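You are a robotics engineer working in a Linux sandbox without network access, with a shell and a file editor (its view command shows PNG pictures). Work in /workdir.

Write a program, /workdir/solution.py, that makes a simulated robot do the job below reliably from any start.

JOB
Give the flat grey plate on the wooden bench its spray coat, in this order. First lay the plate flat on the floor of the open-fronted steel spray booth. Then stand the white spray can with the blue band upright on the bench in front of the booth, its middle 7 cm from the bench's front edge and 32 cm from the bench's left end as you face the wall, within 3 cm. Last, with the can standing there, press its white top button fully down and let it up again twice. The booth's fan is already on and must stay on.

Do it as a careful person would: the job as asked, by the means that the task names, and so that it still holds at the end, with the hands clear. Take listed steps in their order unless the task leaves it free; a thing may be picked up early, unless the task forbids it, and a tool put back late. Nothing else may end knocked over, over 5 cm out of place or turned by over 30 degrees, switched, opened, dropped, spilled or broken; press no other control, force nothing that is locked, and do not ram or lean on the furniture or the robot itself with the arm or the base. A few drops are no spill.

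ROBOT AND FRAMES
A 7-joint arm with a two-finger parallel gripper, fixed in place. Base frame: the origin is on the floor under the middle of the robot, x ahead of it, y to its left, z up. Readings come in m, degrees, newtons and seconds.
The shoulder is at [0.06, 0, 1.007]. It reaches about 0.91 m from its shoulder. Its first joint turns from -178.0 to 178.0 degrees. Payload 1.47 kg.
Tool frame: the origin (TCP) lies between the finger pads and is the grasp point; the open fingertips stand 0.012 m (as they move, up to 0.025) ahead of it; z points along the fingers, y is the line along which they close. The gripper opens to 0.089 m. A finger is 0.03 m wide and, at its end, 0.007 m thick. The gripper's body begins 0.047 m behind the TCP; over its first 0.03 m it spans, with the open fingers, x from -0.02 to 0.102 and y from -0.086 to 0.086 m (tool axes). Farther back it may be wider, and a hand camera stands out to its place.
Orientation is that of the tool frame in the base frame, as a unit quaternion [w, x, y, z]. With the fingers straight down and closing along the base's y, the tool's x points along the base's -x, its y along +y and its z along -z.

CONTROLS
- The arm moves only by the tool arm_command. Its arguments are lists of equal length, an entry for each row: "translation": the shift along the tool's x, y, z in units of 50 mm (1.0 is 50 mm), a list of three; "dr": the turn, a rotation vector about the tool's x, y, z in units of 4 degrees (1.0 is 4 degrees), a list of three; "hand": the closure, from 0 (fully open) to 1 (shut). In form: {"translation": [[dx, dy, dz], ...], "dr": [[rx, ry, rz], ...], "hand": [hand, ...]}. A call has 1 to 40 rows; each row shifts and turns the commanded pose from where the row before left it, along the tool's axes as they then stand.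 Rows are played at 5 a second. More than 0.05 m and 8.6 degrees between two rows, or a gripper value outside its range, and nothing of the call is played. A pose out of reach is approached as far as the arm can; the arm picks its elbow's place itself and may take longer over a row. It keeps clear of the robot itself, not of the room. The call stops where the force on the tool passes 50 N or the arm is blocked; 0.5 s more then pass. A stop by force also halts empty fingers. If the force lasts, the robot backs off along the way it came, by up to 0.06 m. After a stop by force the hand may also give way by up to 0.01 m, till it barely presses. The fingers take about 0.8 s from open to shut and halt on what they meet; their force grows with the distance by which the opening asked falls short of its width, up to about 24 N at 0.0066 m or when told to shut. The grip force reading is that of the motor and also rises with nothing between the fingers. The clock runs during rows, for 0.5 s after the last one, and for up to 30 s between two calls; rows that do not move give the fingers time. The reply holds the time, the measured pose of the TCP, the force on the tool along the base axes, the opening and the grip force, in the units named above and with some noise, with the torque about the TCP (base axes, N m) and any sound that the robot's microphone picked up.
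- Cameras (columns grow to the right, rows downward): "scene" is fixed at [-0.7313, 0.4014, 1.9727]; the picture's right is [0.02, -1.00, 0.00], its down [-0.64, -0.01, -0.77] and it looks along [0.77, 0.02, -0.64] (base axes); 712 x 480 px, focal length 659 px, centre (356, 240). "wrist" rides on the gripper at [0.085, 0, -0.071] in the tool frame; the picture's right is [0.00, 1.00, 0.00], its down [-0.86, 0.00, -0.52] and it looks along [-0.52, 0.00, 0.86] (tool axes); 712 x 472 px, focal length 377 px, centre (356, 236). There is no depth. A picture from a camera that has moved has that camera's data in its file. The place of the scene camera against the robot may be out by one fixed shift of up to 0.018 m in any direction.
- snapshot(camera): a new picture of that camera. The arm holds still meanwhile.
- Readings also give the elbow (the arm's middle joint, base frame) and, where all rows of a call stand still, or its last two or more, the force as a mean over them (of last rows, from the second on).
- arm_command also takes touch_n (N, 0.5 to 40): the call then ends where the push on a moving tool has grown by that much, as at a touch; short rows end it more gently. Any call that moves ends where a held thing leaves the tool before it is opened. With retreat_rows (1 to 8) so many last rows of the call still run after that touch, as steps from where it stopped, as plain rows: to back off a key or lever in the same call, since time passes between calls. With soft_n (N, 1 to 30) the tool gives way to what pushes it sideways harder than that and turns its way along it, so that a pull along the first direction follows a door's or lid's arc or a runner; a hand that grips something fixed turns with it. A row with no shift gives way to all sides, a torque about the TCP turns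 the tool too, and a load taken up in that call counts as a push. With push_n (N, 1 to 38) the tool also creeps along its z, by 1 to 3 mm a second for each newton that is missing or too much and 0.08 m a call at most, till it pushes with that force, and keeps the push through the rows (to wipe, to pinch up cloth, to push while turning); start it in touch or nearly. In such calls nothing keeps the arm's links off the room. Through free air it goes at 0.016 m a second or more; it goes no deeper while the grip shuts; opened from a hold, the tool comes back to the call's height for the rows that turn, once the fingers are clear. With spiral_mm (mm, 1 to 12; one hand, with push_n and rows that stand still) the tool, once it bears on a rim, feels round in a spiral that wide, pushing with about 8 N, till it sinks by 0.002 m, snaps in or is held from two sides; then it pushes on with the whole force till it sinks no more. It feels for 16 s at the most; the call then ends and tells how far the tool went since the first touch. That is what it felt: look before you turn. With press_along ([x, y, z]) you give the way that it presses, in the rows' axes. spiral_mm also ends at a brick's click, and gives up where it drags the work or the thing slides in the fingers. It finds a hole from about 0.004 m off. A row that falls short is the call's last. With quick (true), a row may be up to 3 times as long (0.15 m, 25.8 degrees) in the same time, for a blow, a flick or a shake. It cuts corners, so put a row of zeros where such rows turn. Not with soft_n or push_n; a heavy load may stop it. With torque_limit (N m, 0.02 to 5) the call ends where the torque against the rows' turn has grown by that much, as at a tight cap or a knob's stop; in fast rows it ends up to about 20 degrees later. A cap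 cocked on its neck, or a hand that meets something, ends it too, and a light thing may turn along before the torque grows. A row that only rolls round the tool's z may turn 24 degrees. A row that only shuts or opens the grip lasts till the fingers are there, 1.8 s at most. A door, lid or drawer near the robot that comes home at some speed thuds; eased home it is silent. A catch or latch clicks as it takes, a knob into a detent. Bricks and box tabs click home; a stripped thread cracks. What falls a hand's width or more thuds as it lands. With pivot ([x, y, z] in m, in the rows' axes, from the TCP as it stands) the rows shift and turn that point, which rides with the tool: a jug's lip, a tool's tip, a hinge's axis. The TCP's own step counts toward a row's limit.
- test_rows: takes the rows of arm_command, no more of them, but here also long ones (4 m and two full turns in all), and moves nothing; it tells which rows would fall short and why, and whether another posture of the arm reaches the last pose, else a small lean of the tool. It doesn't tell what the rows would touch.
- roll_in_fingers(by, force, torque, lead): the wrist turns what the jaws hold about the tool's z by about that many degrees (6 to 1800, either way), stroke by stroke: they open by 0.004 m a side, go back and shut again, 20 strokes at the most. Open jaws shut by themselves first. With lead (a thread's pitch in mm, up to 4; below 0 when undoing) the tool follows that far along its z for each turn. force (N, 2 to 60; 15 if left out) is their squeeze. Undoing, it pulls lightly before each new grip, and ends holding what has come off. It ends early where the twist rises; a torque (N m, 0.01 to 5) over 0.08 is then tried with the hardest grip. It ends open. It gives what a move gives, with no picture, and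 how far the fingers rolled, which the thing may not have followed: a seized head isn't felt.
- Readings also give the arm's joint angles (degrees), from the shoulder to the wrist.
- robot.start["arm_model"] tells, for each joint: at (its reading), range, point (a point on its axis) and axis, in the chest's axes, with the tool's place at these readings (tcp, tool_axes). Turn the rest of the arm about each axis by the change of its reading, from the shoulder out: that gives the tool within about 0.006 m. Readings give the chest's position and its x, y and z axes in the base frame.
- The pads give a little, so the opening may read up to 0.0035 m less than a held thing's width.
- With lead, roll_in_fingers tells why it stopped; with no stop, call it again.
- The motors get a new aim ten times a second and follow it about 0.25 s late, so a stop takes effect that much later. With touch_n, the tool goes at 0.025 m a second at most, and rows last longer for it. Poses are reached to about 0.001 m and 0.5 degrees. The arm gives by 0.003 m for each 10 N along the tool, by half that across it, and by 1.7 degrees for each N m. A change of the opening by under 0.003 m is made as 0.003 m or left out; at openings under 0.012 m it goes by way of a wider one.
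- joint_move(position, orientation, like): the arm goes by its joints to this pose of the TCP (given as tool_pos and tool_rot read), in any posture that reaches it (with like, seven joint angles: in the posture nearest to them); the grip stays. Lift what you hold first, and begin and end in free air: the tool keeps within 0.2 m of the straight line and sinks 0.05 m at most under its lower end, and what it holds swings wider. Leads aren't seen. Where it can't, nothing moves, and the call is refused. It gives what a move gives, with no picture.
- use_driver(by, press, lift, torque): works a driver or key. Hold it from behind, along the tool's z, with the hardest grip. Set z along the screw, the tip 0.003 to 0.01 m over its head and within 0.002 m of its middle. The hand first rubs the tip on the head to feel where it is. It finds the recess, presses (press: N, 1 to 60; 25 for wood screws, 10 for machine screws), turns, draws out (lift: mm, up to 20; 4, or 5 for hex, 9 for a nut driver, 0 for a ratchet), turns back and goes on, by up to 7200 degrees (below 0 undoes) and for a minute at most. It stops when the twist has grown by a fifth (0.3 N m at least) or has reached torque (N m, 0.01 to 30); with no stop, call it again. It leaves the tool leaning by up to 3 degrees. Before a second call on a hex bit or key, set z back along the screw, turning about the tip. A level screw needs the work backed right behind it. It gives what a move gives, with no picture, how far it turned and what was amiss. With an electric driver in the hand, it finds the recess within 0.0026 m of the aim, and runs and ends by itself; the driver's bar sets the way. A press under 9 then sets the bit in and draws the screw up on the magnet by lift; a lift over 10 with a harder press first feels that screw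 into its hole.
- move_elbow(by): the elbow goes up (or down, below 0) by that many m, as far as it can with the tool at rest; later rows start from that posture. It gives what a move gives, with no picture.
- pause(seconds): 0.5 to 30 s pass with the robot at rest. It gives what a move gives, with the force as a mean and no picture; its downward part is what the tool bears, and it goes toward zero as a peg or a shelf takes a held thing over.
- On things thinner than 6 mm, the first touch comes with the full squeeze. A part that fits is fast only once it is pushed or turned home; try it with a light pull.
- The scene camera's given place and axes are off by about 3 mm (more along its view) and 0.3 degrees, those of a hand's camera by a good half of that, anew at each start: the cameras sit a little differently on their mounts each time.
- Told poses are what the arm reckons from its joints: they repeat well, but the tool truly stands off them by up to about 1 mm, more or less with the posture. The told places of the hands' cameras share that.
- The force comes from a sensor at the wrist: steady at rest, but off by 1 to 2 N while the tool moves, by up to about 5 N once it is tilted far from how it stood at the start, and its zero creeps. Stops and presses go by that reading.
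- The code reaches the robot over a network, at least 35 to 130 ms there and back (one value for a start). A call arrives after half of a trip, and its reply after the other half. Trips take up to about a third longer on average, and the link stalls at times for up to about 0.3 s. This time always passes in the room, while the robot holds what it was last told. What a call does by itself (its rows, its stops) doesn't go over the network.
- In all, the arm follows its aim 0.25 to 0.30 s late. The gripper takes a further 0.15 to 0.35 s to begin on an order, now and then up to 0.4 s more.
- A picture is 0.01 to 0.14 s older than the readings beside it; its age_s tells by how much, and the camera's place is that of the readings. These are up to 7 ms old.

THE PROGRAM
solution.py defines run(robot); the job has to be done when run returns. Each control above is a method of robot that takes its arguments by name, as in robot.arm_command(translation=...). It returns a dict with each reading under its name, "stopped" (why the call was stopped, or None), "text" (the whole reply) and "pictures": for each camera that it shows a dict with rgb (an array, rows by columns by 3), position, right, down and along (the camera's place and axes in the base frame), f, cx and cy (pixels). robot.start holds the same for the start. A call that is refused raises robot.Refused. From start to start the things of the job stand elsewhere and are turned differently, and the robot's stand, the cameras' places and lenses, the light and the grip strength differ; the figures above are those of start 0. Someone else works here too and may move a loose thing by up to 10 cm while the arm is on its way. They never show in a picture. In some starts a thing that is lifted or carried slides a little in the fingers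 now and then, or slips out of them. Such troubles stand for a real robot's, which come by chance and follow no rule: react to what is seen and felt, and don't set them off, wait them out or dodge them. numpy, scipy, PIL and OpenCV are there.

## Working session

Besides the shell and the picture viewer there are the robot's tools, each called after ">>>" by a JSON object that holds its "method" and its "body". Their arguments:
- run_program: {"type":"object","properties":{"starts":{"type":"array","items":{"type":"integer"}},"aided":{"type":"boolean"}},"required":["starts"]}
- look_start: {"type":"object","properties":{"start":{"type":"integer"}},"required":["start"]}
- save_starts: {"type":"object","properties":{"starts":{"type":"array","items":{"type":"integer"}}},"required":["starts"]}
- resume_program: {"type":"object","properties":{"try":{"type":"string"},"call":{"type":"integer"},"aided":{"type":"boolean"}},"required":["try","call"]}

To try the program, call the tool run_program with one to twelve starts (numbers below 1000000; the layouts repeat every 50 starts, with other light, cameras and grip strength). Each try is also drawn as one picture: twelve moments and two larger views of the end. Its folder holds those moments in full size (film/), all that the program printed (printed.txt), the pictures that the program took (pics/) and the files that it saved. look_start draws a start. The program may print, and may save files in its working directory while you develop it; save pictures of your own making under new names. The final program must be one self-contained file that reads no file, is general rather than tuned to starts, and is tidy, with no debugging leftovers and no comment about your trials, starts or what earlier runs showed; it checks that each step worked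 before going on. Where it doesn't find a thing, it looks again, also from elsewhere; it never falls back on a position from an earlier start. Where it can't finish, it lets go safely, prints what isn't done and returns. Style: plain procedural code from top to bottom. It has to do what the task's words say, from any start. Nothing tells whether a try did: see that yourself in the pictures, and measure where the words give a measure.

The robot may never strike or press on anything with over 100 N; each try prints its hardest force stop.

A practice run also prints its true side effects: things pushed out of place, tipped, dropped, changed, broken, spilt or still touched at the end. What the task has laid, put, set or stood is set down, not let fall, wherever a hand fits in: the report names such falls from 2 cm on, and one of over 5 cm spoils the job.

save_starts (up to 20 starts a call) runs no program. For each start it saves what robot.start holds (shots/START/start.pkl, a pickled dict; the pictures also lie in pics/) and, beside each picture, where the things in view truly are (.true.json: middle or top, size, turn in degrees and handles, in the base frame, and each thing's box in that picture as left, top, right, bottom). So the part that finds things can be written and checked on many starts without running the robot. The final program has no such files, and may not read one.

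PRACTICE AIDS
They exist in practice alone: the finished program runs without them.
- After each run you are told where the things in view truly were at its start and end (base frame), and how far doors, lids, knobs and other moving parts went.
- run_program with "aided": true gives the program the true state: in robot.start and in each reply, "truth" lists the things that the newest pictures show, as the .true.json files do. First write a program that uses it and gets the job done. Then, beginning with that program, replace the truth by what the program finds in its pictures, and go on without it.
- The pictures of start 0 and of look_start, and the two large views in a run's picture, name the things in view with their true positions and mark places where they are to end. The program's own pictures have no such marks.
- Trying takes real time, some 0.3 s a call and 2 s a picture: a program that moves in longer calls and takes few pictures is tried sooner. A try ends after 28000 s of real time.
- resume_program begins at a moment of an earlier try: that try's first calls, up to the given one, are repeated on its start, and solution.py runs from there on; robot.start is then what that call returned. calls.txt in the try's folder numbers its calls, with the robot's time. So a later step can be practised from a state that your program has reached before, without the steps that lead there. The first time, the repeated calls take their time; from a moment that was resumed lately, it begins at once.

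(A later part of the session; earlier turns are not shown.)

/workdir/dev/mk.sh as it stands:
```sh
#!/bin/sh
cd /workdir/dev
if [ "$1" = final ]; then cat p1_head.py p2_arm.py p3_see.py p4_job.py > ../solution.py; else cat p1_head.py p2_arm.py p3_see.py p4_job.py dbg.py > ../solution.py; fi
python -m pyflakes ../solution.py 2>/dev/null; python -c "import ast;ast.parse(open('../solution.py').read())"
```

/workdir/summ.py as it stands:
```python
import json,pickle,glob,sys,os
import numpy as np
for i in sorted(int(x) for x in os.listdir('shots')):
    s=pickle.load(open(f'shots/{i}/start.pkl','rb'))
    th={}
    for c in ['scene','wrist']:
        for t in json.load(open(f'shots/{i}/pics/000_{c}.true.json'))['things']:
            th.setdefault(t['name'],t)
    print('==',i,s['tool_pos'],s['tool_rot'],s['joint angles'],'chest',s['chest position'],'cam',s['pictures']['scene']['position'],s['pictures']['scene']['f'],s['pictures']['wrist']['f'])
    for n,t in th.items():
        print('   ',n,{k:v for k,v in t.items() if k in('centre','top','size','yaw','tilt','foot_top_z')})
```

```bash
cd /workdir/dev; python summ.py 023 | cut -c1-150; grep -h DROP ../runs/023*/log.txt | awk '{print $2}' | sort | uniq -c; grep -n "" ../runs/023_start206/log.txt | sed -n '52,85p' | cut -c1-235
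```

```text
023_start201 Done t398.4 pics 53 ref 0 flip 0 carryF 1 liftF 0 lifts 8 canF 0 plF 0 btn 2/0 noroute 0 seeksurv 2 reach 0 minc 0.016 | [0.865 0.16 ] [1
023_start204 Done t412.9 pics 60 ref 0 flip 0 carryF 4 liftF 0 lifts 12 canF 0 plF 1 btn 2/0 noroute 0 seeksurv 1 reach 0 minc 0.019 | [0.818 0.06 ] [
023_start206 Stopped because the can is nowhere to be seen. Not done: lay t96.7 pics 18 ref 0 flip 0 carryF 0 liftF 1 lifts 2 canF 0 plF 0 btn 0/0 nor
023_start207 Done t504.4 pics 76 ref 0 flip 0 carryF 2 liftF 1 lifts 14 canF 0 plF 0 btn 2/0 noroute 0 seeksurv 1 reach 0 minc 0.024 | [0.995 0.112] [
023_start208 Done t524.4 pics 76 ref 0 flip 0 carryF 5 liftF 0 lifts 14 canF 0 plF 0 btn 2/0 noroute 0 seeksurv 2 reach 0 minc 0.018 | [1.07  0.116] [
023_start209 Done t477.8 pics 65 ref 2 flip 0 carryF 4 liftF 0 lifts 11 canF 2 plF 0 btn 2/0 noroute 0 seeksurv 1 reach 0 minc 0.005 | [0.829 0.067] [
023_start215 Done t525.4 pics 70 ref 0 flip 0 carryF 0 liftF 0 lifts 11 canF 0 plF 0 btn 2/0 noroute 0 seeksurv 1 reach 0 minc 0.011 | [0.913 0.118] [
023_start219 Done t346.8 pics 47 ref 0 flip 0 carryF 0 liftF 1 lifts 8 canF 0 plF 0 btn 2/0 noroute 0 seeksurv 1 reach 0 minc 0.023 | [0.486 0.109] [1
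023_start221 Done t401.8 pics 52 ref 0 flip 0 carryF 0 liftF 0 lifts 8 canF 0 plF 1 btn 2/0 noroute 0 seeksurv 0 reach 0 minc 0.010 | [0.66  0.226] [1
023_start225 Done t470.3 pics 64 ref 0 flip 0 carryF 5 liftF 0 lifts 13 canF 0 plF 0 btn 2/0 noroute 0 seeksurv 1 reach 0 minc 0.014 | [1.016 0.059] [
023_start227 Done t465.2 pics 67 ref 0 flip 0 carryF 7 liftF 0 lifts 12 canF 0 plF 0 btn 2/0 noroute 0 seeksurv 1 reach 0 minc 0.022 | [0.801 0.173] [
023_start229 Done t437.2 pics 62 ref 0 flip 0 carryF 0 liftF 1 lifts 11 canF 0 plF 1 btn 2/0 noroute 0 seeksurv 1 reach 0 minc 0.018 | [0.762 0.17 ] [
     22 can
     35 plate
52:#34 arm_c arrange>park_can>move_can>carry_can>set_hand t40.4 [  0.6729   0.1468   0.1452 120.0836  34.8518] J[  4 -39 -28 145  12  49 -57] F[0.6, -0.6, -0.7] M[0.0, 0.09, 0.05] g0.0648/28.1 c0.063   
53:#35 arm_c move_can>carry_can>lift>play t41.8 [  0.6728   0.1469   0.1565 120.1032  34.9906] J[  4 -40 -27 143  12  50 -57] F[1.0, 0.1, -4.8] M[0.01, 0.05, 0.03] g0.0648/27.9 c0.063   
54:   lift (0.0s) -> True
55:#36 pause arrange>park_can>move_can>carry_can>resting_force t42.9 [  0.6729   0.1469   0.1563 120.112   34.885 ] J[  4 -40 -27 143  12  50 -57] F[1.0, -0.1, -4.6] M[0.03, 0.05, 0.05] g0.0648/28.0 c0.063   
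56:   plan_route (0.9s) -> (31, array([  0.0924,   0.0804,   0.1563, 117.4589,  34.885 ]))
57:#37 pause carry_can>carry>carry>resting_force t44.8 [  0.6729   0.1469   0.1563 120.112   34.885 ] J[  4 -40 -27 143  12  50 -57] F[0.8, 0.1, -4.9] M[0.01, 0.02, 0.02] g0.0648/27.5 c0.063   
58:#38 joint carry>carry>hop>move_joints t45.6 [  0.6587   0.1364   0.1563 120.112   34.885 ] J[  5 -44 -27 146   8  50 -53] F[0.8, 0.0, -5.2] M[0.05, 0.0, 0.04] g0.0648/27.5 c0.053   
59:   carry (0.0s) -> True
60:#39 arm_c park_can>move_can>carry_can>carry>set_hand t47.9 [  0.6582   0.1364   0.1564 120.1032  34.9906] J[  5 -44 -27 146   8  50 -52] F[0.7, -0.3, -1.0] M[0.08, 0.0, 0.06] g0.0888/0.1 c0.052   
61:DROP can [  0.6582   0.1364   0.1564 120.1032  34.9906]
62:   lift (0.0s) -> False
63:#40 PIC 9 wrist arrange>park_can>move_can>set_down>look | prime [0.706 0.12  0.004] yaw -71 tilt 0 | blue  [0.648 0.138 0.1  ] yaw 18 tilt 4 btn -0.0 | box o [1.057 0.118 0.052] yaw -20 tilt 0
64:#41 arm_c park_can>move_can>set_down>set_down>set_hand t49.5 [  0.6582   0.1364   0.1564 120.1032  34.9906] J[  5 -44 -27 146   8  50 -52] F[0.6, -0.3, -1.2] M[0.09, -0.02, 0.06] g0.0888/0.1 c0.052   
65:#42 arm_c arrange>park_can>move_can>leave_can>play t52.1 [  0.6951   0.0727   0.2613 120.2056  34.993 ] J[  1 -51 -27 131   5  73 -51] F[0.9, 0.1, -0.6] M[0.0, 0.05, 0.02] g0.0888/0.2 c0.113   
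66:#43 PIC 10 wrist arrange>park_can>move_can>seek>look | prime [0.706 0.12  0.004] yaw -71 tilt 0 | blue  [0.547 0.103 0.033] yaw -71 tilt 90 btn -0.0 | box o [1.057 0.118 0.052] yaw -20 tilt 0
67:   can_fits (1.0s) -> []
68:   plan_route (0.2s) -> (5, array([  0.6659,   0.1023,   0.3   , 105.    ,  42.    ]))
69:#44 joint seek>survey>travel>hop>move_joints t54.7 [  0.6657   0.1026   0.2997 104.7638  41.9368] J[  6 -55 -21 134   0  60 -26] F[1.4, -0.5, -0.5] M[0.05, 0.09, 0.09] g0.0888/0.0 c0.086   
70:#45 PIC 11 wrist park_can>move_can>seek>survey>look | prime [0.706 0.12  0.004] yaw -71 tilt 0 | blue  [0.547 0.103 0.033] yaw -71 tilt 90 btn -0.0
71:   can_fits (1.0s) -> []
72:   plan_route (0.2s) -> (3, array([ 0.685,  0.1  ,  0.3  , 90.   , 42.   ]))
73:#46 joint seek>survey>travel>hop>move_joints t57.1 [ 0.6847  0.1008  0.3001 89.8477 42.0918] J[  5 -58 -19 137 -10  57  -8] F[0.8, -0.2, 0.3] M[0.01, 0.12, 0.01] g0.0888/0.0 c0.088   
74:#47 PIC 12 wrist park_can>move_can>seek>survey>look | prime [0.706 0.12  0.004] yaw -71 tilt 0 | blue  [0.547 0.103 0.033] yaw -71 tilt 90 btn -0.0 | box o [1.057 0.118 0.052] yaw -20 tilt 0
75:   can_fits (0.9s) -> []
76:   plan_route (0.4s) -> (16, array([ 0.45  ,  0.0454,  0.3   , 60.    , 42.    ]))
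77:#48 joint seek>survey>travel>hop>move_joints t59.9 [ 0.575   0.11    0.3082 75.4135 42.1952] J[ 11 -55  -1 136 -20  60  28] F[0.6, -0.3, 0.8] M[0.04, 0.13, 0.01] g0.0888/0.1 c0.032   
78:#49 joint seek>survey>travel>hop>move_joints t61.4 [ 0.4742  0.0673  0.2998 61.3932 42.5249] J[ 29 -48  10 130 -30  79  66] F[0.8, -0.4, 1.8] M[0.12, 0.25, -0.01] g0.0888/0.0 c0.043   
79:#50 joint seek>survey>travel>hop>move_joints t62.4 [ 0.4498  0.0459  0.3001 60.0162 42.0929] J[ 35 -46  12 127 -31  85  73] F[1.2, 0.2, 1.7] M[0.06, 0.29, -0.08] g0.0888/0.1 c0.054   
80:#51 PIC 13 wrist park_can>move_can>seek>survey>look | prime [0.706 0.12  0.004] yaw -71 tilt 0 | blue  [0.547 0.103 0.033] yaw -71 tilt 90 btn -0.0
81:   can_fits (0.9s) -> []
82:   plan_route (0.3s) -> (26, array([ 0.88,  0.04,  0.3 , 90.  , 42.  ]))
83:#52 joint seek>survey>travel>hop>move_joints t64.9 [ 0.5708  0.099   0.2984 53.388  41.9218] J[ 48 -50 -10 130 -48  89  73] F[0.3, -0.2, 1.7] M[0.13, 0.16, -0.01] g0.0888/0.0 c0.045   
84:#53 joint seek>survey>travel>hop>move_joints t66.4 [ 0.6973  0.1076  0.289  63.5334 42.1476] J[ 22 -59 -19 137 -42  66  38] F[0.7, -0.2, 1.2] M[0.08, 0.19, -0.01] g0.0888/0.0 c0.071   
85:#54 joint seek>survey>travel>hop>move_joints t68.1 [ 0.7952  0.0637  0.2973 80.8515 42.1006] J[  8 -61 -31 132 -23  61  -6] F[0.7, 0.3, 0.7] M[-0.02, 0.15, -0.05] g0.0888/0.0 c0.116   
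```

View /workdir/runs/023_start206/film.png

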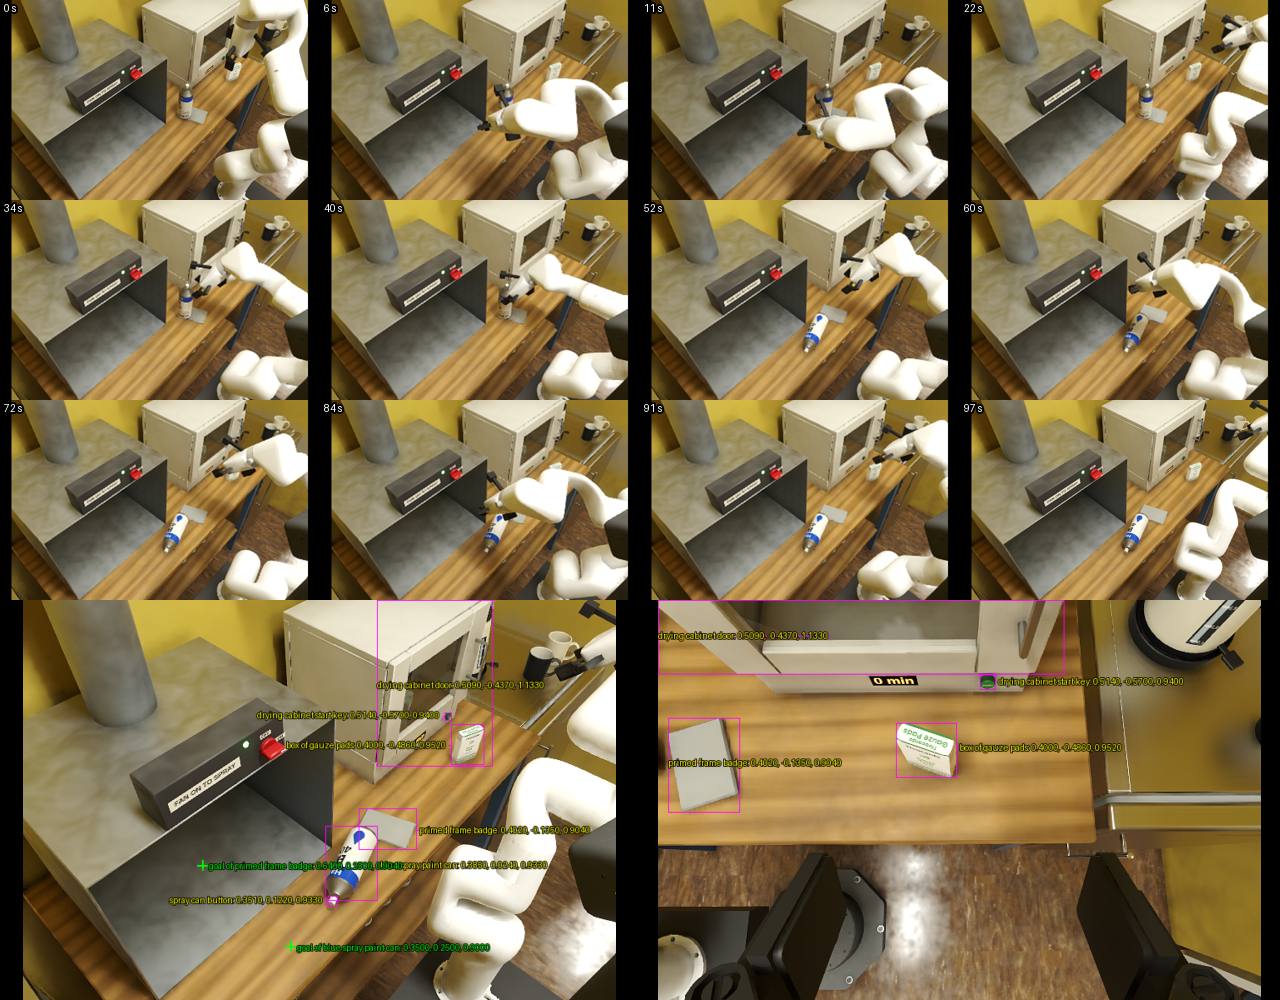

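```bash
cd /workdir/runs; python - <<'E'
import glob,re
for f in sorted(glob.glob('0*/log.txt')):
    L=open(f).read().split('\n')
    for i,l in enumerate(L):
        if re.match(r'   (carry|lift) .*False',l):
            prev=[x for x in L[max(0,i-4):i] if x.startswith('#')]
            if not prev or 'DROP' in L[i-1]: continue
            p=prev[-1]
            m=re.search(r' g([\d.]+)/([\d.]+)',p); z=re.search(r't[\d.]+ \[([^\]]*)\]',p); F=re.search(r'F\[([^\]]*)\]',p)
            if not (m and z): continue
            z=[float(x) for x in z.group(1).split()]
            if z[2]<0.1: continue
            nxt=next((x.strip()[:22] for x in L[i+1:] if re.match(r'   (lift|can_fits)',x)),'')
            print(f[:12],l.strip()[:5],z[:3],'gap',m.group(1),m.group(2),'F',F.group(1),'|',nxt)
E
```

```text
010_start13/ carry [0.5134, 0.0867, 0.1579] gap 0.066 27.5 F 1.2, -0.3, 2.4 | lift (0.0s) -> True
010_start13/ carry [0.4953, 0.0916, 0.1687] gap 0.0655 28.1 F 1.3, 0.7, 2.2 | can_fits (0.2s) -> ['[
010_start13/ carry [0.4331, 0.1035, 0.1595] gap 0.0641 27.9 F 2.0, 0.5, 2.1 | lift (0.0s) -> True
010_start13/ carry [0.1373, 0.0823, 0.1584] gap 0.0648 27.5 F 1.1, 1.4, 2.1 | lift (0.0s) -> True
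010_start21/ carry [0.6909, 0.2196, 0.1574] gap 0.0635 27.1 F 0.8, 1.7, 2.0 | lift (0.0s) -> True
010_start21/ carry [0.6751, 0.189, 0.1681] gap 0.0644 26.7 F 3.5, 0.0, 1.7 | can_fits (0.2s) -> ['[
010_start21/ carry [0.612, 0.1063, 0.1581] gap 0.0647 26.8 F 2.7, -0.4, 2.4 | lift (0.0s) -> True
010_start21/ carry [0.546, 0.0931, 0.1702] gap 0.0635 25.9 F 3.2, -0.6, 2.0 | can_fits (0.2s) -> ['[
010_start7/l carry [0.5948, 0.0926, 0.1577] gap 0.0644 21.6 F -1.5, -0.9, 2.3 | lift (0.0s) -> True
010_start9/l carry [0.646, 0.103, 0.1579] gap 0.0643 20.6 F -0.2, -2.0, 2.6 | lift (0.0s) -> True
010_start9/l carry [0.1416, 0.0762, 0.1575] gap 0.064 21.2 F 0.1, 1.8, 2.4 | lift (0.0s) -> True
011_start0/l carry [0.19, 0.088, 0.158] gap 0.0655 23.7 F -1.4, -0.1, 2.5 | lift (0.0s) -> True
011_start17/ carry [0.3267, 0.1459, 0.1604] gap 0.0652 27.9 F -1.2, -1.8, 3.1 | lift (0.0s) -> True
011_start4/l carry [0.2834, 0.1306, 0.1588] gap 0.0653 22.3 F 1.7, 0.2, 2.2 | lift (0.0s) -> True
011_start4/l carry [0.1209, 0.0807, 0.1578] gap 0.0655 22.2 F -2.0, -1.2, 4.3 | lift (0.0s) -> True
011_start4/l carry [0.2428, 0.0725, 0.1739] gap 0.0645 21.8 F -0.8, -0.2, 2.3 | can_fits (0.2s) -> ['[
011_start5/l carry [0.2428, 0.1286, 0.1577] gap 0.0636 27.4 F -0.5, 0.7, 2.3 | lift (0.0s) -> True
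012_start12/ carry [0.7694, 0.0844, 0.1682] gap 0.0643 27.9 F 0.6, 0.7, 2.0 | can_fits (0.2s) -> []
012_start29/ carry [0.1577, 0.0818, 0.158] gap 0.0641 28.2 F 0.0, 2.1, 2.1 | lift (0.0s) -> True
012_start71/ carry [0.6137, 0.1131, 0.1563] gap 0.0636 27.7 F -1.1, -1.2, 3.3 | lift (0.0s) -> True
013_start12/ carry [0.54, 0.1081, 0.158] gap 0.0643 28.2 F -0.1, -1.2, 2.6 | can_fits (0.3s) -> ['[
013_start21/ carry [0.6543, 0.1649, 0.1563] gap 0.0635 26.7 F 1.2, 1.0, 1.4 | lift (0.0s) -> True
013_start21/ carry [0.3451, 0.1429, 0.1637] gap 0.0641 26.9 F 0.3, -0.3, 1.3 | can_fits (0.2s) -> ['[
013_start57/ carry [0.9402, 0.1293, 0.1659] gap 0.0655 28.0 F -1.4, -0.1, 2.5 | lift (0.0s) -> True
013_start57/ carry [0.1772, 0.0787, 0.1583] gap 0.0648 28.0 F -1.2, -0.5, 1.5 | can_fits (0.2s) -> ['[
013_start62/ carry [0.807, 0.0814, 0.1572] gap 0.0653 28.4 F 0.6, -1.3, 2.6 | lift (0.0s) -> True
013_start65/ carry [0.7268, 0.0914, 0.1659] gap 0.0647 25.1 F -1.1, 0.5, 2.6 | lift (0.0s) -> True
013_start65/ carry [0.6022, 0.0903, 0.1777] gap 0.0637 25.1 F 0.8, -0.9, -0.7 | can_fits (0.2s) -> ['[
014_start58/ carry [0.5769, 0.1046, 0.1588] gap 0.0656 27.6 F 0.5, -2.0, 2.8 | can_fits (0.2s) -> ['[
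015_start12/ carry [0.4248, 0.1168, 0.1576] gap 0.0636 27.9 F 0.1, -0.6, 4.1 | can_fits (0.3s) -> ['[
016_start15/ carry [0.4177, 0.1341, 0.1666] gap 0.0648 27.7 F 2.0, 0.3, 3.2 | can_fits (0.3s) -> ['[
023_start201 carry [0.1829, 0.1005, 0.1585] gap 0.066 26.1 F -1.4, -0.7, 2.6 | can_fits (0.2s) -> ['[
023_start204 carry [0.7698, 0.013, 0.1583] gap 0.0651 24.5 F 1.3, -0.9, 1.7 | lift (0.0s) -> True
023_start204 carry [0.759, 0.0157, 0.1658] gap 0.0648 24.0 F 0.3, -0.4, 2.0 | lift (0.0s) -> True
023_start204 carry [0.743, 0.0189, 0.1716] gap 0.0645 24.0 F -0.3, 0.1, 0.2 | lift (0.0s) -> True
023_start204 carry [0.2537, 0.131, 0.1785] gap 0.064 24.1 F 0.7, -1.0, 2.3 | can_fits (0.3s) -> ['[
023_start207 carry [0.6657, 0.1028, 0.1583] gap 0.0652 28.4 F 1.2, -0.3, 2.9 | can_fits (0.3s) -> ['[
023_start207 carry [0.2428, 0.0702, 0.1575] gap 0.0636 28.4 F -1.2, -1.1, 2.4 | can_fits (0.2s) -> ['[
023_start208 carry [0.5776, 0.107, 0.159] gap 0.0657 27.6 F 1.9, -0.7, 3.1 | can_fits (0.2s) -> ['[
023_start209 carry [0.8611, 0.0714, 0.1578] gap 0.064 20.9 F 0.6, 0.1, 1.2 | lift (0.0s) -> True
023_start209 carry [0.4208, 0.1564, 0.1566] gap 0.0659 21.2 F 0.1, 0.2, -0.8 | can_fits (1.1s) -> ['[
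023_start209 carry [0.229, 0.0797, 0.1578] gap 0.0659 21.9 F -0.2, 0.7, 0.3 | can_fits (0.3s) -> ['[
023_start225 carry [0.9511, 0.0399, 0.1579] gap 0.0638 28.2 F -0.3, 0.8, 2.7 | lift (0.0s) -> True
023_start225 carry [0.9095, 0.0425, 0.1647] gap 0.0657 28.5 F -0.4, 0.8, 0.6 | lift (0.0s) -> True
023_start225 carry [0.6014, 0.0892, 0.1572] gap 0.065 28.0 F -0.4, 0.1, 2.7 | can_fits (0.3s) -> ['[
023_start225 carry [0.6256, 0.1197, 0.1586] gap 0.0642 28.3 F -1.8, 0.0, 2.8 | can_fits (0.2s) -> ['[
023_start225 carry [0.2321, 0.0713, 0.1558] gap 0.0635 28.1 F -0.3, 0.3, -0.2 | can_fits (0.2s) -> ['[
023_start227 carry [0.1148, 0.0827, 0.1581] gap 0.0644 26.1 F -2.0, -0.4, 4.0 | can_fits (0.3s) -> ['[
023_start227 carry [0.2851, 0.0705, 0.1568] gap 0.0641 25.6 F -0.1, -0.1, 1.3 | can_fits (0.2s) -> ['[
```

```bash
cd /workdir/runs; grep -n -B3 -A3 "REFUSED\| c0.00[0-9]" 023_start209/log.txt | cut -c1-215 | head -40; grep -h " c0.01[01]" 023_start2{15,21}/log.txt | cut -c1-200 | head -6
```

```text
19-#16 PIC 3 wrist get_bearings>survey>look | prime [0.829 0.067 0.004] yaw -25 tilt 0 | blue  [0.875 0.072 0.1  ] yaw 65 tilt 0 btn -0.0
20-   plan_route (0.3s) -> (18, array([ 0.685,  0.15 ,  0.3  , 90.   , 42.   ]))
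21-#17 joint get_bearings>survey>travel>hop>move_joints t15.3 [ 0.5294  0.0738  0.3001 52.4431 40.716 ] J[ -6 -50  -6 130 -43  86  69] F[-0.2, 0.1, 0.0] M[-0.05, -0.02, 0.04] g0.0888/0.0 c0.064   
22:REFUSED joint_move it found no way there; nothing moved [-20.204279281587713, -55.263856464108244, -19.70492153091433, 134.199704727134, -36.60447037451287, 62.468328375553604, 31.12335066716665] from [-6.1, -50.
23-   plan_route (0.4s) -> (23, array([ 0.685,  0.1  ,  0.3  , 90.   , 42.   ]))
24-#18 joint get_bearings>survey>travel>hop>move_joints t17.2 [ 0.6307  0.0903  0.3006 56.909  24.0444] J[-20 -43 -19 119 -29  84  39] F[0.2, 0.1, 0.2] M[-0.03, 0.03, 0.0] g0.0888/0.0 c0.044   
25-#19 joint get_bearings>survey>travel>hop>move_joints t18.7 [ 0.6377  0.127   0.3001 79.3524 22.3247] J[-36 -34 -17 115 -11  75   3] F[-0.1, 0.1, -0.1] M[-0.04, 0.0, 0.01] g0.0888/0.2 c0.033   
--
97-#70 PIC 10 wrist arrange>park_can>move_can>seek>look | prime [0.835 0.069 0.004] yaw -25 tilt 0 | blue  [0.454 0.122 0.092] yaw 72 tilt 0 btn -0.0
98-   can_fits (0.8s) -> ['[ 0.4545  0.1215  0.0026 -0.     -0.    ] 0.66 107', '[ 0.4546  0.1215  0.0026 -0.     -0.    ] 0.66 107']
99-   plan_route (1.0s) -> (20, array([ 0.3956,  0.0693,  0.247 , 41.5261, 35.    ]))
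100:REFUSED joint_move it found no way there; nothing moved [-83.03480542276141, -69.4679696966542, 36.81355787607591, 126.64214181985571, 17.915116550956434, 84.04968990629769, 32.83742247439848] from [-81.7, -73.9
101-   plan_route (0.3s) -> (10, array([  0.5067,   0.0626,   0.247 , 131.5261,  35.    ]))
102-#71 joint reach_can>travel>hop>move_joints t80.1 [  0.5169   0.0733   0.254  108.0406  31.7095] J[-98 -61  19 136  44  85 -54] F[-0.3, -0.1, -0.2] M[-0.01, -0.05, 0.02] g0.0888/0.1 c0.052   
103-#72 joint reach_can>travel>hop>move_joints t81.3 [  0.5068   0.0629   0.2472 131.6018  34.8111] J[-89 -54  12 136  43  88 -75] F[-0.2, 0.0, 0.0] M[-0.03, -0.03, 0.0] g0.0888/0.1 c0.027   
--
127-#90 PIC 14 wrist arrange>park_can>move_can>seek>look | prime [0.835 0.069 0.004] yaw -25 tilt 0 | blue  [0.417 0.151 0.094] yaw 72 tilt 4 btn -0.0
128-   can_fits (1.1s) -> ['[ 0.4184  0.1444  0.0074  0.     -0.    ] 0.64 108']
129-   plan_route (1.1s) -> (28, array([ 0.3993,  0.0681,  0.2518, 75.9649, 35.    ]))
130:#91 joint reach_can>travel>hop>move_joints t108.6 [  0.4713   0.1043   0.2565 139.8748  32.4334] J[-79 -43  15 128  41  83 -72] F[-0.3, 0.0, -0.2] M[-0.03, -0.07, -0.01] g0.0884/0.0 c0.005   
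131-#92 joint reach_can>travel>hop>move_joints t109.5 [  0.4714   0.1042   0.2517 146.9324  29.8373] J[-77 -39  14 125  38  86 -77] F[0.1, -0.2, -0.2] M[0.02, -0.03, 0.01] g0.0884/0.2 c0.014   
132-#93 joint reach_can>travel>hop>move_joints t110.4 [  0.4711   0.1054   0.247  153.8337  27.0627] J[-75 -35  14 122  35  87 -82] F[-0.2, 0.1, -0.2] M[-0.03, -0.05, -0.03] g0.0884/0.1 c0.024   
133-#94 joint reach_can>travel>hop>move_joints t111.3 [  0.4692   0.0991   0.2501 158.7462  24.5096] J[-70 -33  12 120  31  89 -83] F[0.0, 0.0, -0.2] M[-0.01, -0.02, -0.01] g0.0884/0.1 c0.027   
#238 arm_c arrange>lay_plate>carry_plate>play t286.9 [ 0.3203  0.3397  0.0543 57.751   0.0126] J[ 96  34 -50  84  27  73  30] F[-0.1, -0.4, -0.2] M[0.06, -0.02, -0.01] g0.0887/0.1 c0.011   
#152 joint carry>carry>hop>move_joints t198.7 [  0.6528   0.2041   0.0328   1.7236 -20.1034] J[-29  16  48 108   5  69  59] F[-0.6, 0.2, -0.3] M[-0.05, -0.13, -0.02] g0.0853/23.3 c0.010   
```

```bash
cd /workdir/dev; ./mk.sh final; cd ..; wc -l solution.py; awk 'length>120' solution.py | wc -l; grep -n "open(\|pickle\|truth\|DROP\|say(" solution.py; grep -n "print(" solution.py | cut -c1-130; python -c "import solution; print('imports ok')"; md5sum solution.py
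```

```text
1246 solution.py
0
1239:        print("Done: the plate lies in the booth, the can stands on its spot, and its button was pressed twice.")
1246:        print(f"Stopped because {trouble}. Not done: {'; '.join(left) or 'the final check'}.")
imports ok
6f0c74cfabfaa99dc232b9780cd19c11  solution.py
```

>>> {"method": "run_program", "body": {"starts": [30,31,32,33,34,35,36,37,38,39]}}

```text
start 30: the program ran to its end; ended at 391 s after 310 calls; force stops 0; side effects: none; picture: runs/024_start30/film.png
truly, at the start (base frame, m): primed frame badge middle [0.412, -0.445, 0.904], turned 49.0 degrees; spray booth floor top [0.69, 0.25, 0.904], turned -90.0 degrees; blue spray paint can middle [0.421, -0.4, 1.0], turned 139.0 degrees; paint bench top top [0.635, -0.08, 0.9], turned 0.0 degrees; spray can button middle [0.421, -0.4, 1.104], slid to -0.0 (shut 0.0, open 0.004); drying cabinet door middle [0.559, -0.437, 1.133], turned to 0.0 degrees (shut 0.0, open 110.0)
truly, at the end (base frame, m): primed frame badge middle [0.689, 0.243, 0.908], turned 21.0 degrees; spray booth floor top [0.69, 0.25, 0.904], turned -90.0 degrees; blue spray paint can middle [0.4, 0.252, 0.992], turned 123.0 degrees; paint bench top top [0.635, -0.08, 0.9], turned 0.0 degrees; spray can button middle [0.4, 0.252, 1.096], slid to -0.0 (shut 0.0, open 0.004); spray booth fan switch middle [0.499, 0.17, 1.34], turned to 90.0 degrees (shut 0.0, open 90.0); drying cabinet door middle [0.559, -0.437, 1.133], turned to 0.0 degrees (shut 0.0, open 110.0)
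truly, parts that move: spray can button slides from 0 (shut) to 4 (open) mm: -0 at the start, -0 to 4 on the way, -0 at the end; drying cabinet door turns from 0 (shut) to 110 (open) degrees: 0 at the start, 0 to 0 on the way, 0 at the end; spray booth fan switch turns from 0 (shut) to 90 (open) degrees: 90 at the start, 90 to 90 on the way, 90 at the end; drying cabinet start key slides from 0 (shut) to 4 (open) mm: -0 at the start, -0 to -0 on the way, -0 at the end
Done: the plate lies in the booth, the can stands on its spot, and its button was pressed twice.

start 31: the program ran to its end; ended at 355 s after 287 calls; force stops 0; side effects: none; picture: runs/024_start31/film.png
truly, at the start (base frame, m): primed frame badge middle [0.424, -0.403, 0.904], turned -3.0 degrees; spray booth floor top [0.64, 0.1, 0.904], turned -90.0 degrees; blue spray paint can middle [0.465, -0.383, 1.0], turned 87.0 degrees; paint bench top top [0.585, -0.23, 0.9], turned 0.0 degrees; spray can button middle [0.465, -0.383, 1.104], slid to -0.0 (shut 0.0, open 0.004); spray booth fan switch middle [0.449, 0.02, 1.34], turned to 90.0 degrees (shut 0.0, open 90.0)
truly, at the end (base frame, m): primed frame badge middle [0.637, 0.089, 0.908], turned 24.0 degrees; spray booth floor top [0.64, 0.1, 0.904], turned -90.0 degrees; blue spray paint can middle [0.351, 0.1, 0.992], turned 4.0 degrees; paint bench top top [0.585, -0.23, 0.9], turned 0.0 degrees; spray booth fan switch middle [0.449, 0.02, 1.34], turned to 90.0 degrees (shut 0.0, open 90.0); drying cabinet door middle [0.509, -0.587, 1.133], turned to 0.0 degrees (shut 0.0, open 110.0)
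truly, parts that move: spray can button slides from 0 (shut) to 4 (open) mm: -0 at the start, -0 to 4 on the way, -0 at the end; spray booth fan switch turns from 0 (shut) to 90 (open) degrees: 90 at the start, 90 to 90 on the way, 90 at the end; drying cabinet door turns from 0 (shut) to 110 (open) degrees: 0 at the start, 0 to 0 on the way, 0 at the end; drying cabinet start key slides from 0 (shut) to 4 (open) mm: -0 at the start, -0 to -0 on the way, -0 at the end
Done: the plate lies in the booth, the can stands on its spot, and its button was pressed twice.

start 32: the program ran to its end; ended at 318 s after 278 calls; force stops 0; side effects: none; picture: runs/024_start32/film.png
truly, at the start (base frame, m): primed frame badge middle [0.36, -0.531, 0.904], turned -25.0 degrees; spray booth floor top [0.64, 0.2, 0.904], turned -90.0 degrees; blue spray paint can middle [0.406, -0.528, 1.0], turned 65.0 degrees; paint bench top top [0.585, -0.13, 0.9], turned 0.0 degrees; spray can button middle [0.406, -0.528, 1.104], slid to -0.0 (shut 0.0, open 0.004)
truly, at the end (base frame, m): primed frame badge middle [0.636, 0.191, 0.908], turned 124.0 degrees; spray booth floor top [0.64, 0.2, 0.904], turned -90.0 degrees; blue spray paint can middle [0.352, 0.201, 0.992], turned 36.0 degrees; paint bench top top [0.585, -0.13, 0.9], turned 0.0 degrees; spray can button middle [0.352, 0.201, 1.096], slid to -0.0 (shut 0.0, open 0.004); spray booth fan switch middle [0.449, 0.12, 1.34], turned to 90.0 degrees (shut 0.0, open 90.0); drying cabinet door middle [0.509, -0.487, 1.133], turned to 0.0 degrees (shut 0.0, open 110.0)
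truly, parts that move: spray can button slides from 0 (shut) to 4 (open) mm: -0 at the start, -0 to 4 on the way, -0 at the end; drying cabinet door turns from 0 (shut) to 110 (open) degrees: 0 at the start, 0 to 0 on the way, 0 at the end; drying cabinet start key slides from 0 (shut) to 4 (open) mm: -0 at the start, -0 to -0 on the way, -0 at the end; spray booth fan switch turns from 0 (shut) to 90 (open) degrees: 90 at the start, 90 to 90 on the way, 90 at the end
Done: the plate lies in the booth, the can stands on its spot, and its button was pressed twice.

start 33: the program ran to its end; ended at 252 s after 213 calls; force stops 0; side effects: none; picture: runs/024_start33/film.png
truly, at the start (base frame, m): primed frame badge middle [0.584, -0.011, 0.904], turned -79.0 degrees; spray booth floor top [0.523, 0.382, 0.904], turned -45.0 degrees; blue spray paint can middle [0.614, -0.046, 1.0], turned 11.0 degrees; paint bench top top [0.718, 0.109, 0.9], turned 45.0 degrees; spray can button middle [0.614, -0.046, 1.104], slid to -0.0 (shut 0.0, open 0.004); spray booth fan switch middle [0.445, 0.19, 1.34], turned to 90.0 degrees (shut 0.0, open 90.0)
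truly, at the end (base frame, m): primed frame badge middle [0.528, 0.37, 0.908], turned -112.0 degrees; spray booth floor top [0.523, 0.382, 0.904], turned -45.0 degrees; blue spray paint can middle [0.32, 0.178, 0.992], turned 110.0 degrees; paint bench top top [0.718, 0.109, 0.9], turned 45.0 degrees; spray booth fan switch middle [0.445, 0.19, 1.34], turned to 90.0 degrees (shut 0.0, open 90.0); drying cabinet door middle [0.916, -0.197, 1.133], turned to 0.0 degrees (shut 0.0, open 110.0); box of gauze pads middle [0.829, -0.264, 0.952], turned 115.0 degrees
truly, parts that move: spray can button slides from 0 (shut) to 4 (open) mm: -0 at the start, -0 to 4 on the way, -0 at the end; spray booth fan switch turns from 0 (shut) to 90 (open) degrees: 90 at the start, 90 to 90 on the way, 90 at the end; drying cabinet door turns from 0 (shut) to 110 (open) degrees: 0 at the start, 0 to 0 on the way, 0 at the end
Done: the plate lies in the booth, the can stands on its spot, and its button was pressed twice.

start 34: the program ran to its end; ended at 293 s after 230 calls; force stops 0; side effects: none; picture: runs/024_start34/film.png
truly, at the start (base frame, m): primed frame badge middle [0.522, -0.101, 0.904], turned -67.0 degrees; spray booth floor top [0.69, 0.25, 0.904], turned -90.0 degrees; blue spray paint can middle [0.558, -0.129, 1.0], turned 23.0 degrees; paint bench top top [0.635, -0.08, 0.9], turned 0.0 degrees; spray can button middle [0.559, -0.129, 1.104], slid to -0.0 (shut 0.0, open 0.004); spray booth fan switch middle [0.499, 0.17, 1.34], turned to 90.0 degrees (shut 0.0, open 90.0)
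truly, at the end (base frame, m): primed frame badge middle [0.686, 0.241, 0.908], turned -69.0 degrees; spray booth floor top [0.69, 0.25, 0.904], turned -90.0 degrees; blue spray paint can middle [0.401, 0.252, 0.992], turned -14.0 degrees; paint bench top top [0.635, -0.08, 0.9], turned 0.0 degrees; spray can button middle [0.401, 0.252, 1.096], slid to -0.0 (shut 0.0, open 0.004); spray booth fan switch middle [0.499, 0.17, 1.34], turned to 90.0 degrees (shut 0.0, open 90.0); drying cabinet door middle [0.559, -0.437, 1.133], turned to 0.0 degrees (shut 0.0, open 110.0); box of gauze pads middle [0.45, -0.457, 0.952], turned 70.0 degrees
truly, parts that move: spray can button slides from 0 (shut) to 4 (open) mm: -0 at the start, -0 to 4 on the way, -0 at the end; spray booth fan switch turns from 0 (shut) to 90 (open) degrees: 90 at the start, 90 to 90 on the way, 90 at the end; drying cabinet door turns from 0 (shut) to 110 (open) degrees: 0 at the start, 0 to 0 on the way, 0 at the end; drying cabinet start key slides from 0 (shut) to 4 (open) mm: -0 at the start, -0 to -0 on the way, -0 at the end
Done: the plate lies in the booth, the can stands on its spot, and its button was pressed twice.

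start 35: the program ran to its end; ended at 300 s after 246 calls; force stops 0; side effects: none; picture: runs/024_start35/film.png
truly, at the start (base frame, m): primed frame badge middle [0.374, -0.334, 0.904], turned -113.0 degrees; spray booth floor top [0.64, 0.2, 0.904], turned -90.0 degrees; blue spray paint can middle [0.379, -0.38, 1.0], turned -23.0 degrees; paint bench top top [0.585, -0.13, 0.9], turned 0.0 degrees; spray can button middle [0.379, -0.38, 1.104], slid to -0.0 (shut 0.0, open 0.004)
truly, at the end (base frame, m): primed frame badge middle [0.634, 0.189, 0.908], turned -162.0 degrees; spray booth floor top [0.64, 0.2, 0.904], turned -90.0 degrees; blue spray paint can middle [0.351, 0.198, 0.992], turned -29.0 degrees; paint bench top top [0.585, -0.13, 0.9], turned 0.0 degrees; spray can button middle [0.351, 0.198, 1.096], slid to -0.0 (shut 0.0, open 0.004); spray booth fan switch middle [0.449, 0.12, 1.34], turned to 90.0 degrees (shut 0.0, open 90.0); drying cabinet door middle [0.509, -0.487, 1.133], turned to 0.0 degrees (shut 0.0, open 110.0)
truly, parts that move: spray can button slides from 0 (shut) to 4 (open) mm: -0 at the start, -0 to 4 on the way, -0 at the end; drying cabinet door turns from 0 (shut) to 110 (open) degrees: 0 at the start, 0 to 0 on the way, 0 at the end; drying cabinet start key slides from 0 (shut) to 4 (open) mm: -0 at the start, -0 to -0 on the way, -0 at the end; spray booth fan switch turns from 0 (shut) to 90 (open) degrees: 90 at the start, 90 to 90 on the way, 90 at the end
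Done: the plate lies in the booth, the can stands on its spot, and its button was pressed twice.

start 36: the program ran to its end; ended at 267 s after 208 calls; force stops 0; side effects: none; picture: runs/024_start36/film.png
truly, at the start (base frame, m): primed frame badge middle [0.329, 0.248, 0.904], turned 68.0 degrees; spray booth floor top [0.311, 0.665, 0.904], turned -45.0 degrees; blue spray paint can middle [0.323, 0.294, 1.0], turned 158.0 degrees; spray can button middle [0.323, 0.294, 1.104], slid to -0.0 (shut 0.0, open 0.004); spray booth fan switch middle [0.233, 0.473, 1.34], turned to 90.0 degrees (shut 0.0, open 90.0)
truly, at the end (base frame, m): primed frame badge middle [0.316, 0.654, 0.908], turned 99.0 degrees; spray booth floor top [0.311, 0.665, 0.904], turned -45.0 degrees; blue spray paint can middle [0.106, 0.461, 0.992], turned 163.0 degrees; paint bench top top [0.506, 0.392, 0.9], turned 45.0 degrees; spray can button middle [0.106, 0.461, 1.096], slid to -0.0 (shut 0.0, open 0.004); spray booth fan switch middle [0.233, 0.473, 1.34], turned to 90.0 degrees (shut 0.0, open 90.0); drying cabinet door middle [0.704, 0.086, 1.133], turned to 0.0 degrees (shut 0.0, open 110.0)
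truly, parts that move: spray can button slides from 0 (shut) to 4 (open) mm: -0 at the start, -0 to 4 on the way, -0 at the end; spray booth fan switch turns from 0 (shut) to 90 (open) degrees: 90 at the start, 90 to 90 on the way, 90 at the end; drying cabinet door turns from 0 (shut) to 110 (open) degrees: 0 at the start, 0 to 0 on the way, 0 at the end; drying cabinet start key slides from 0 (shut) to 4 (open) mm: -0 at the start, -0 to -0 on the way, -0 at the end
Done: the plate lies in the booth, the can stands on its spot, and its button was pressed twice.

start 37: the program ran to its end; ended at 132 s after 105 calls; force stops 0; side effects: none; picture: runs/024_start37/film.png
truly, at the start (base frame, m): primed frame badge middle [0.671, -0.025, 0.904], turned 142.0 degrees; spray booth floor top [0.276, 0.629, 0.904], turned -45.0 degrees; blue spray paint can middle [0.626, -0.018, 1.0], turned -128.0 degrees; paint bench top top [0.47, 0.357, 0.9], turned 45.0 degrees; spray can button middle [0.626, -0.018, 1.104], slid to -0.0 (shut 0.0, open 0.004); spray booth fan switch middle [0.197, 0.438, 1.34], turned to 90.0 degrees (shut 0.0, open 90.0)
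truly, at the end (base frame, m): primed frame badge middle [0.671, -0.025, 0.904], turned 142.0 degrees; spray booth floor top [0.276, 0.629, 0.904], turned -45.0 degrees; blue spray paint can middle [-0.018, 0.523, 0.992], turned -28.0 degrees; paint bench top top [0.47, 0.357, 0.9], turned 45.0 degrees; spray can button middle [-0.018, 0.523, 1.096], slid to -0.0 (shut 0.0, open 0.004); drying cabinet door middle [0.669, 0.051, 1.133], turned to 0.0 degrees (shut 0.0, open 110.0); box of gauze pads middle [0.77, -0.205, 0.952], turned 115.0 degrees; drying cabinet start key middle [0.767, -0.039, 0.94], slid to -0.0 (shut 0.0, open 0.004)
truly, parts that move: spray can button slides from 0 (shut) to 4 (open) mm: -0 at the start, -0 to -0 on the way, -0 at the end; spray booth fan switch turns from 0 (shut) to 90 (open) degrees: 90 at the start, 90 to 90 on the way, 90 at the end; drying cabinet door turns from 0 (shut) to 110 (open) degrees: 0 at the start, 0 to 0 on the way, 0 at the end; drying cabinet start key slides from 0 (shut) to 4 (open) mm: -0 at the start, -0 to -0 on the way, -0 at the end
Stopped because the plate could not be brought into the booth. Not done: lay the plate in the booth; stand the can on its spot; press the button twice.

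start 38: the program ran to its end; ended at 309 s after 263 calls; force stops 0; side effects: none; picture: runs/024_start38/film.png
truly, at the start (base frame, m): primed frame badge middle [0.687, -0.023, 0.904], turned 61.0 degrees; spray booth floor top [0.382, 0.594, 0.904], turned -45.0 degrees; blue spray paint can middle [0.686, 0.023, 1.0], turned 151.0 degrees; paint bench top top [0.576, 0.322, 0.9], turned 45.0 degrees; spray can button middle [0.686, 0.023, 1.104], slid to -0.0 (shut 0.0, open 0.004); spray booth fan switch middle [0.303, 0.402, 1.34], turned to 90.0 degrees (shut 0.0, open 90.0)
truly, at the end (base frame, m): primed frame badge middle [0.387, 0.585, 0.908], turned 91.0 degrees; spray booth floor top [0.382, 0.594, 0.904], turned -45.0 degrees; blue spray paint can middle [0.177, 0.392, 0.992], turned -138.0 degrees; paint bench top top [0.576, 0.322, 0.9], turned 45.0 degrees; spray booth fan switch middle [0.303, 0.402, 1.34], turned to 90.0 degrees (shut 0.0, open 90.0); drying cabinet door middle [0.775, 0.015, 1.133], turned to 0.0 degrees (shut 0.0, open 110.0)
truly, parts that move: spray can button slides from 0 (shut) to 4 (open) mm: -0 at the start, -0 to 4 on the way, -0 at the end; spray booth fan switch turns from 0 (shut) to 90 (open) degrees: 90 at the start, 90 to 90 on the way, 90 at the end; drying cabinet door turns from 0 (shut) to 110 (open) degrees: 0 at the start, 0 to 0 on the way, 0 at the end; drying cabinet start key slides from 0 (shut) to 4 (open) mm: -0 at the start, -0 to -0 on the way, -0 at the end
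Done: the plate lies in the booth, the can stands on its spot, and its button was pressed twice.

start 39: the program ran to its end; ended at 263 s after 219 calls; force stops 0; side effects: none; picture: runs/024_start39/film.png
truly, at the start (base frame, m): primed frame badge middle [0.641, 0.032, 0.904], turned -113.0 degrees; spray booth floor top [0.523, 0.382, 0.904], turned -45.0 degrees; blue spray paint can middle [0.647, -0.014, 1.0], turned -23.0 degrees; paint bench top top [0.718, 0.109, 0.9], turned 45.0 degrees; spray can button middle [0.647, -0.014, 1.104], slid to -0.0 (shut 0.0, open 0.004); spray booth fan switch middle [0.445, 0.19, 1.34], turned to 90.0 degrees (shut 0.0, open 90.0)
truly, at the end (base frame, m): primed frame badge middle [0.529, 0.371, 0.908], turned -127.0 degrees; spray booth floor top [0.523, 0.382, 0.904], turned -45.0 degrees; blue spray paint can middle [0.319, 0.178, 0.992], turned 58.0 degrees; paint bench top top [0.718, 0.109, 0.9], turned 45.0 degrees; spray booth fan switch middle [0.445, 0.19, 1.34], turned to 90.0 degrees (shut 0.0, open 90.0); drying cabinet door middle [0.916, -0.197, 1.133], turned to 0.0 degrees (shut 0.0, open 110.0); box of gauze pads middle [0.862, -0.296, 0.952], turned 115.0 degrees
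truly, parts that move: spray can button slides from 0 (shut) to 4 (open) mm: -0 at the start, -0 to 4 on the way, -0 at the end; spray booth fan switch turns from 0 (shut) to 90 (open) degrees: 90 at the start, 90 to 90 on the way, 90 at the end; drying cabinet door turns from 0 (shut) to 110 (open) degrees: 0 at the start, 0 to 0 on the way, 0 at the end
Done: the plate lies in the booth, the can stands on its spot, and its button was pressed twice.
```

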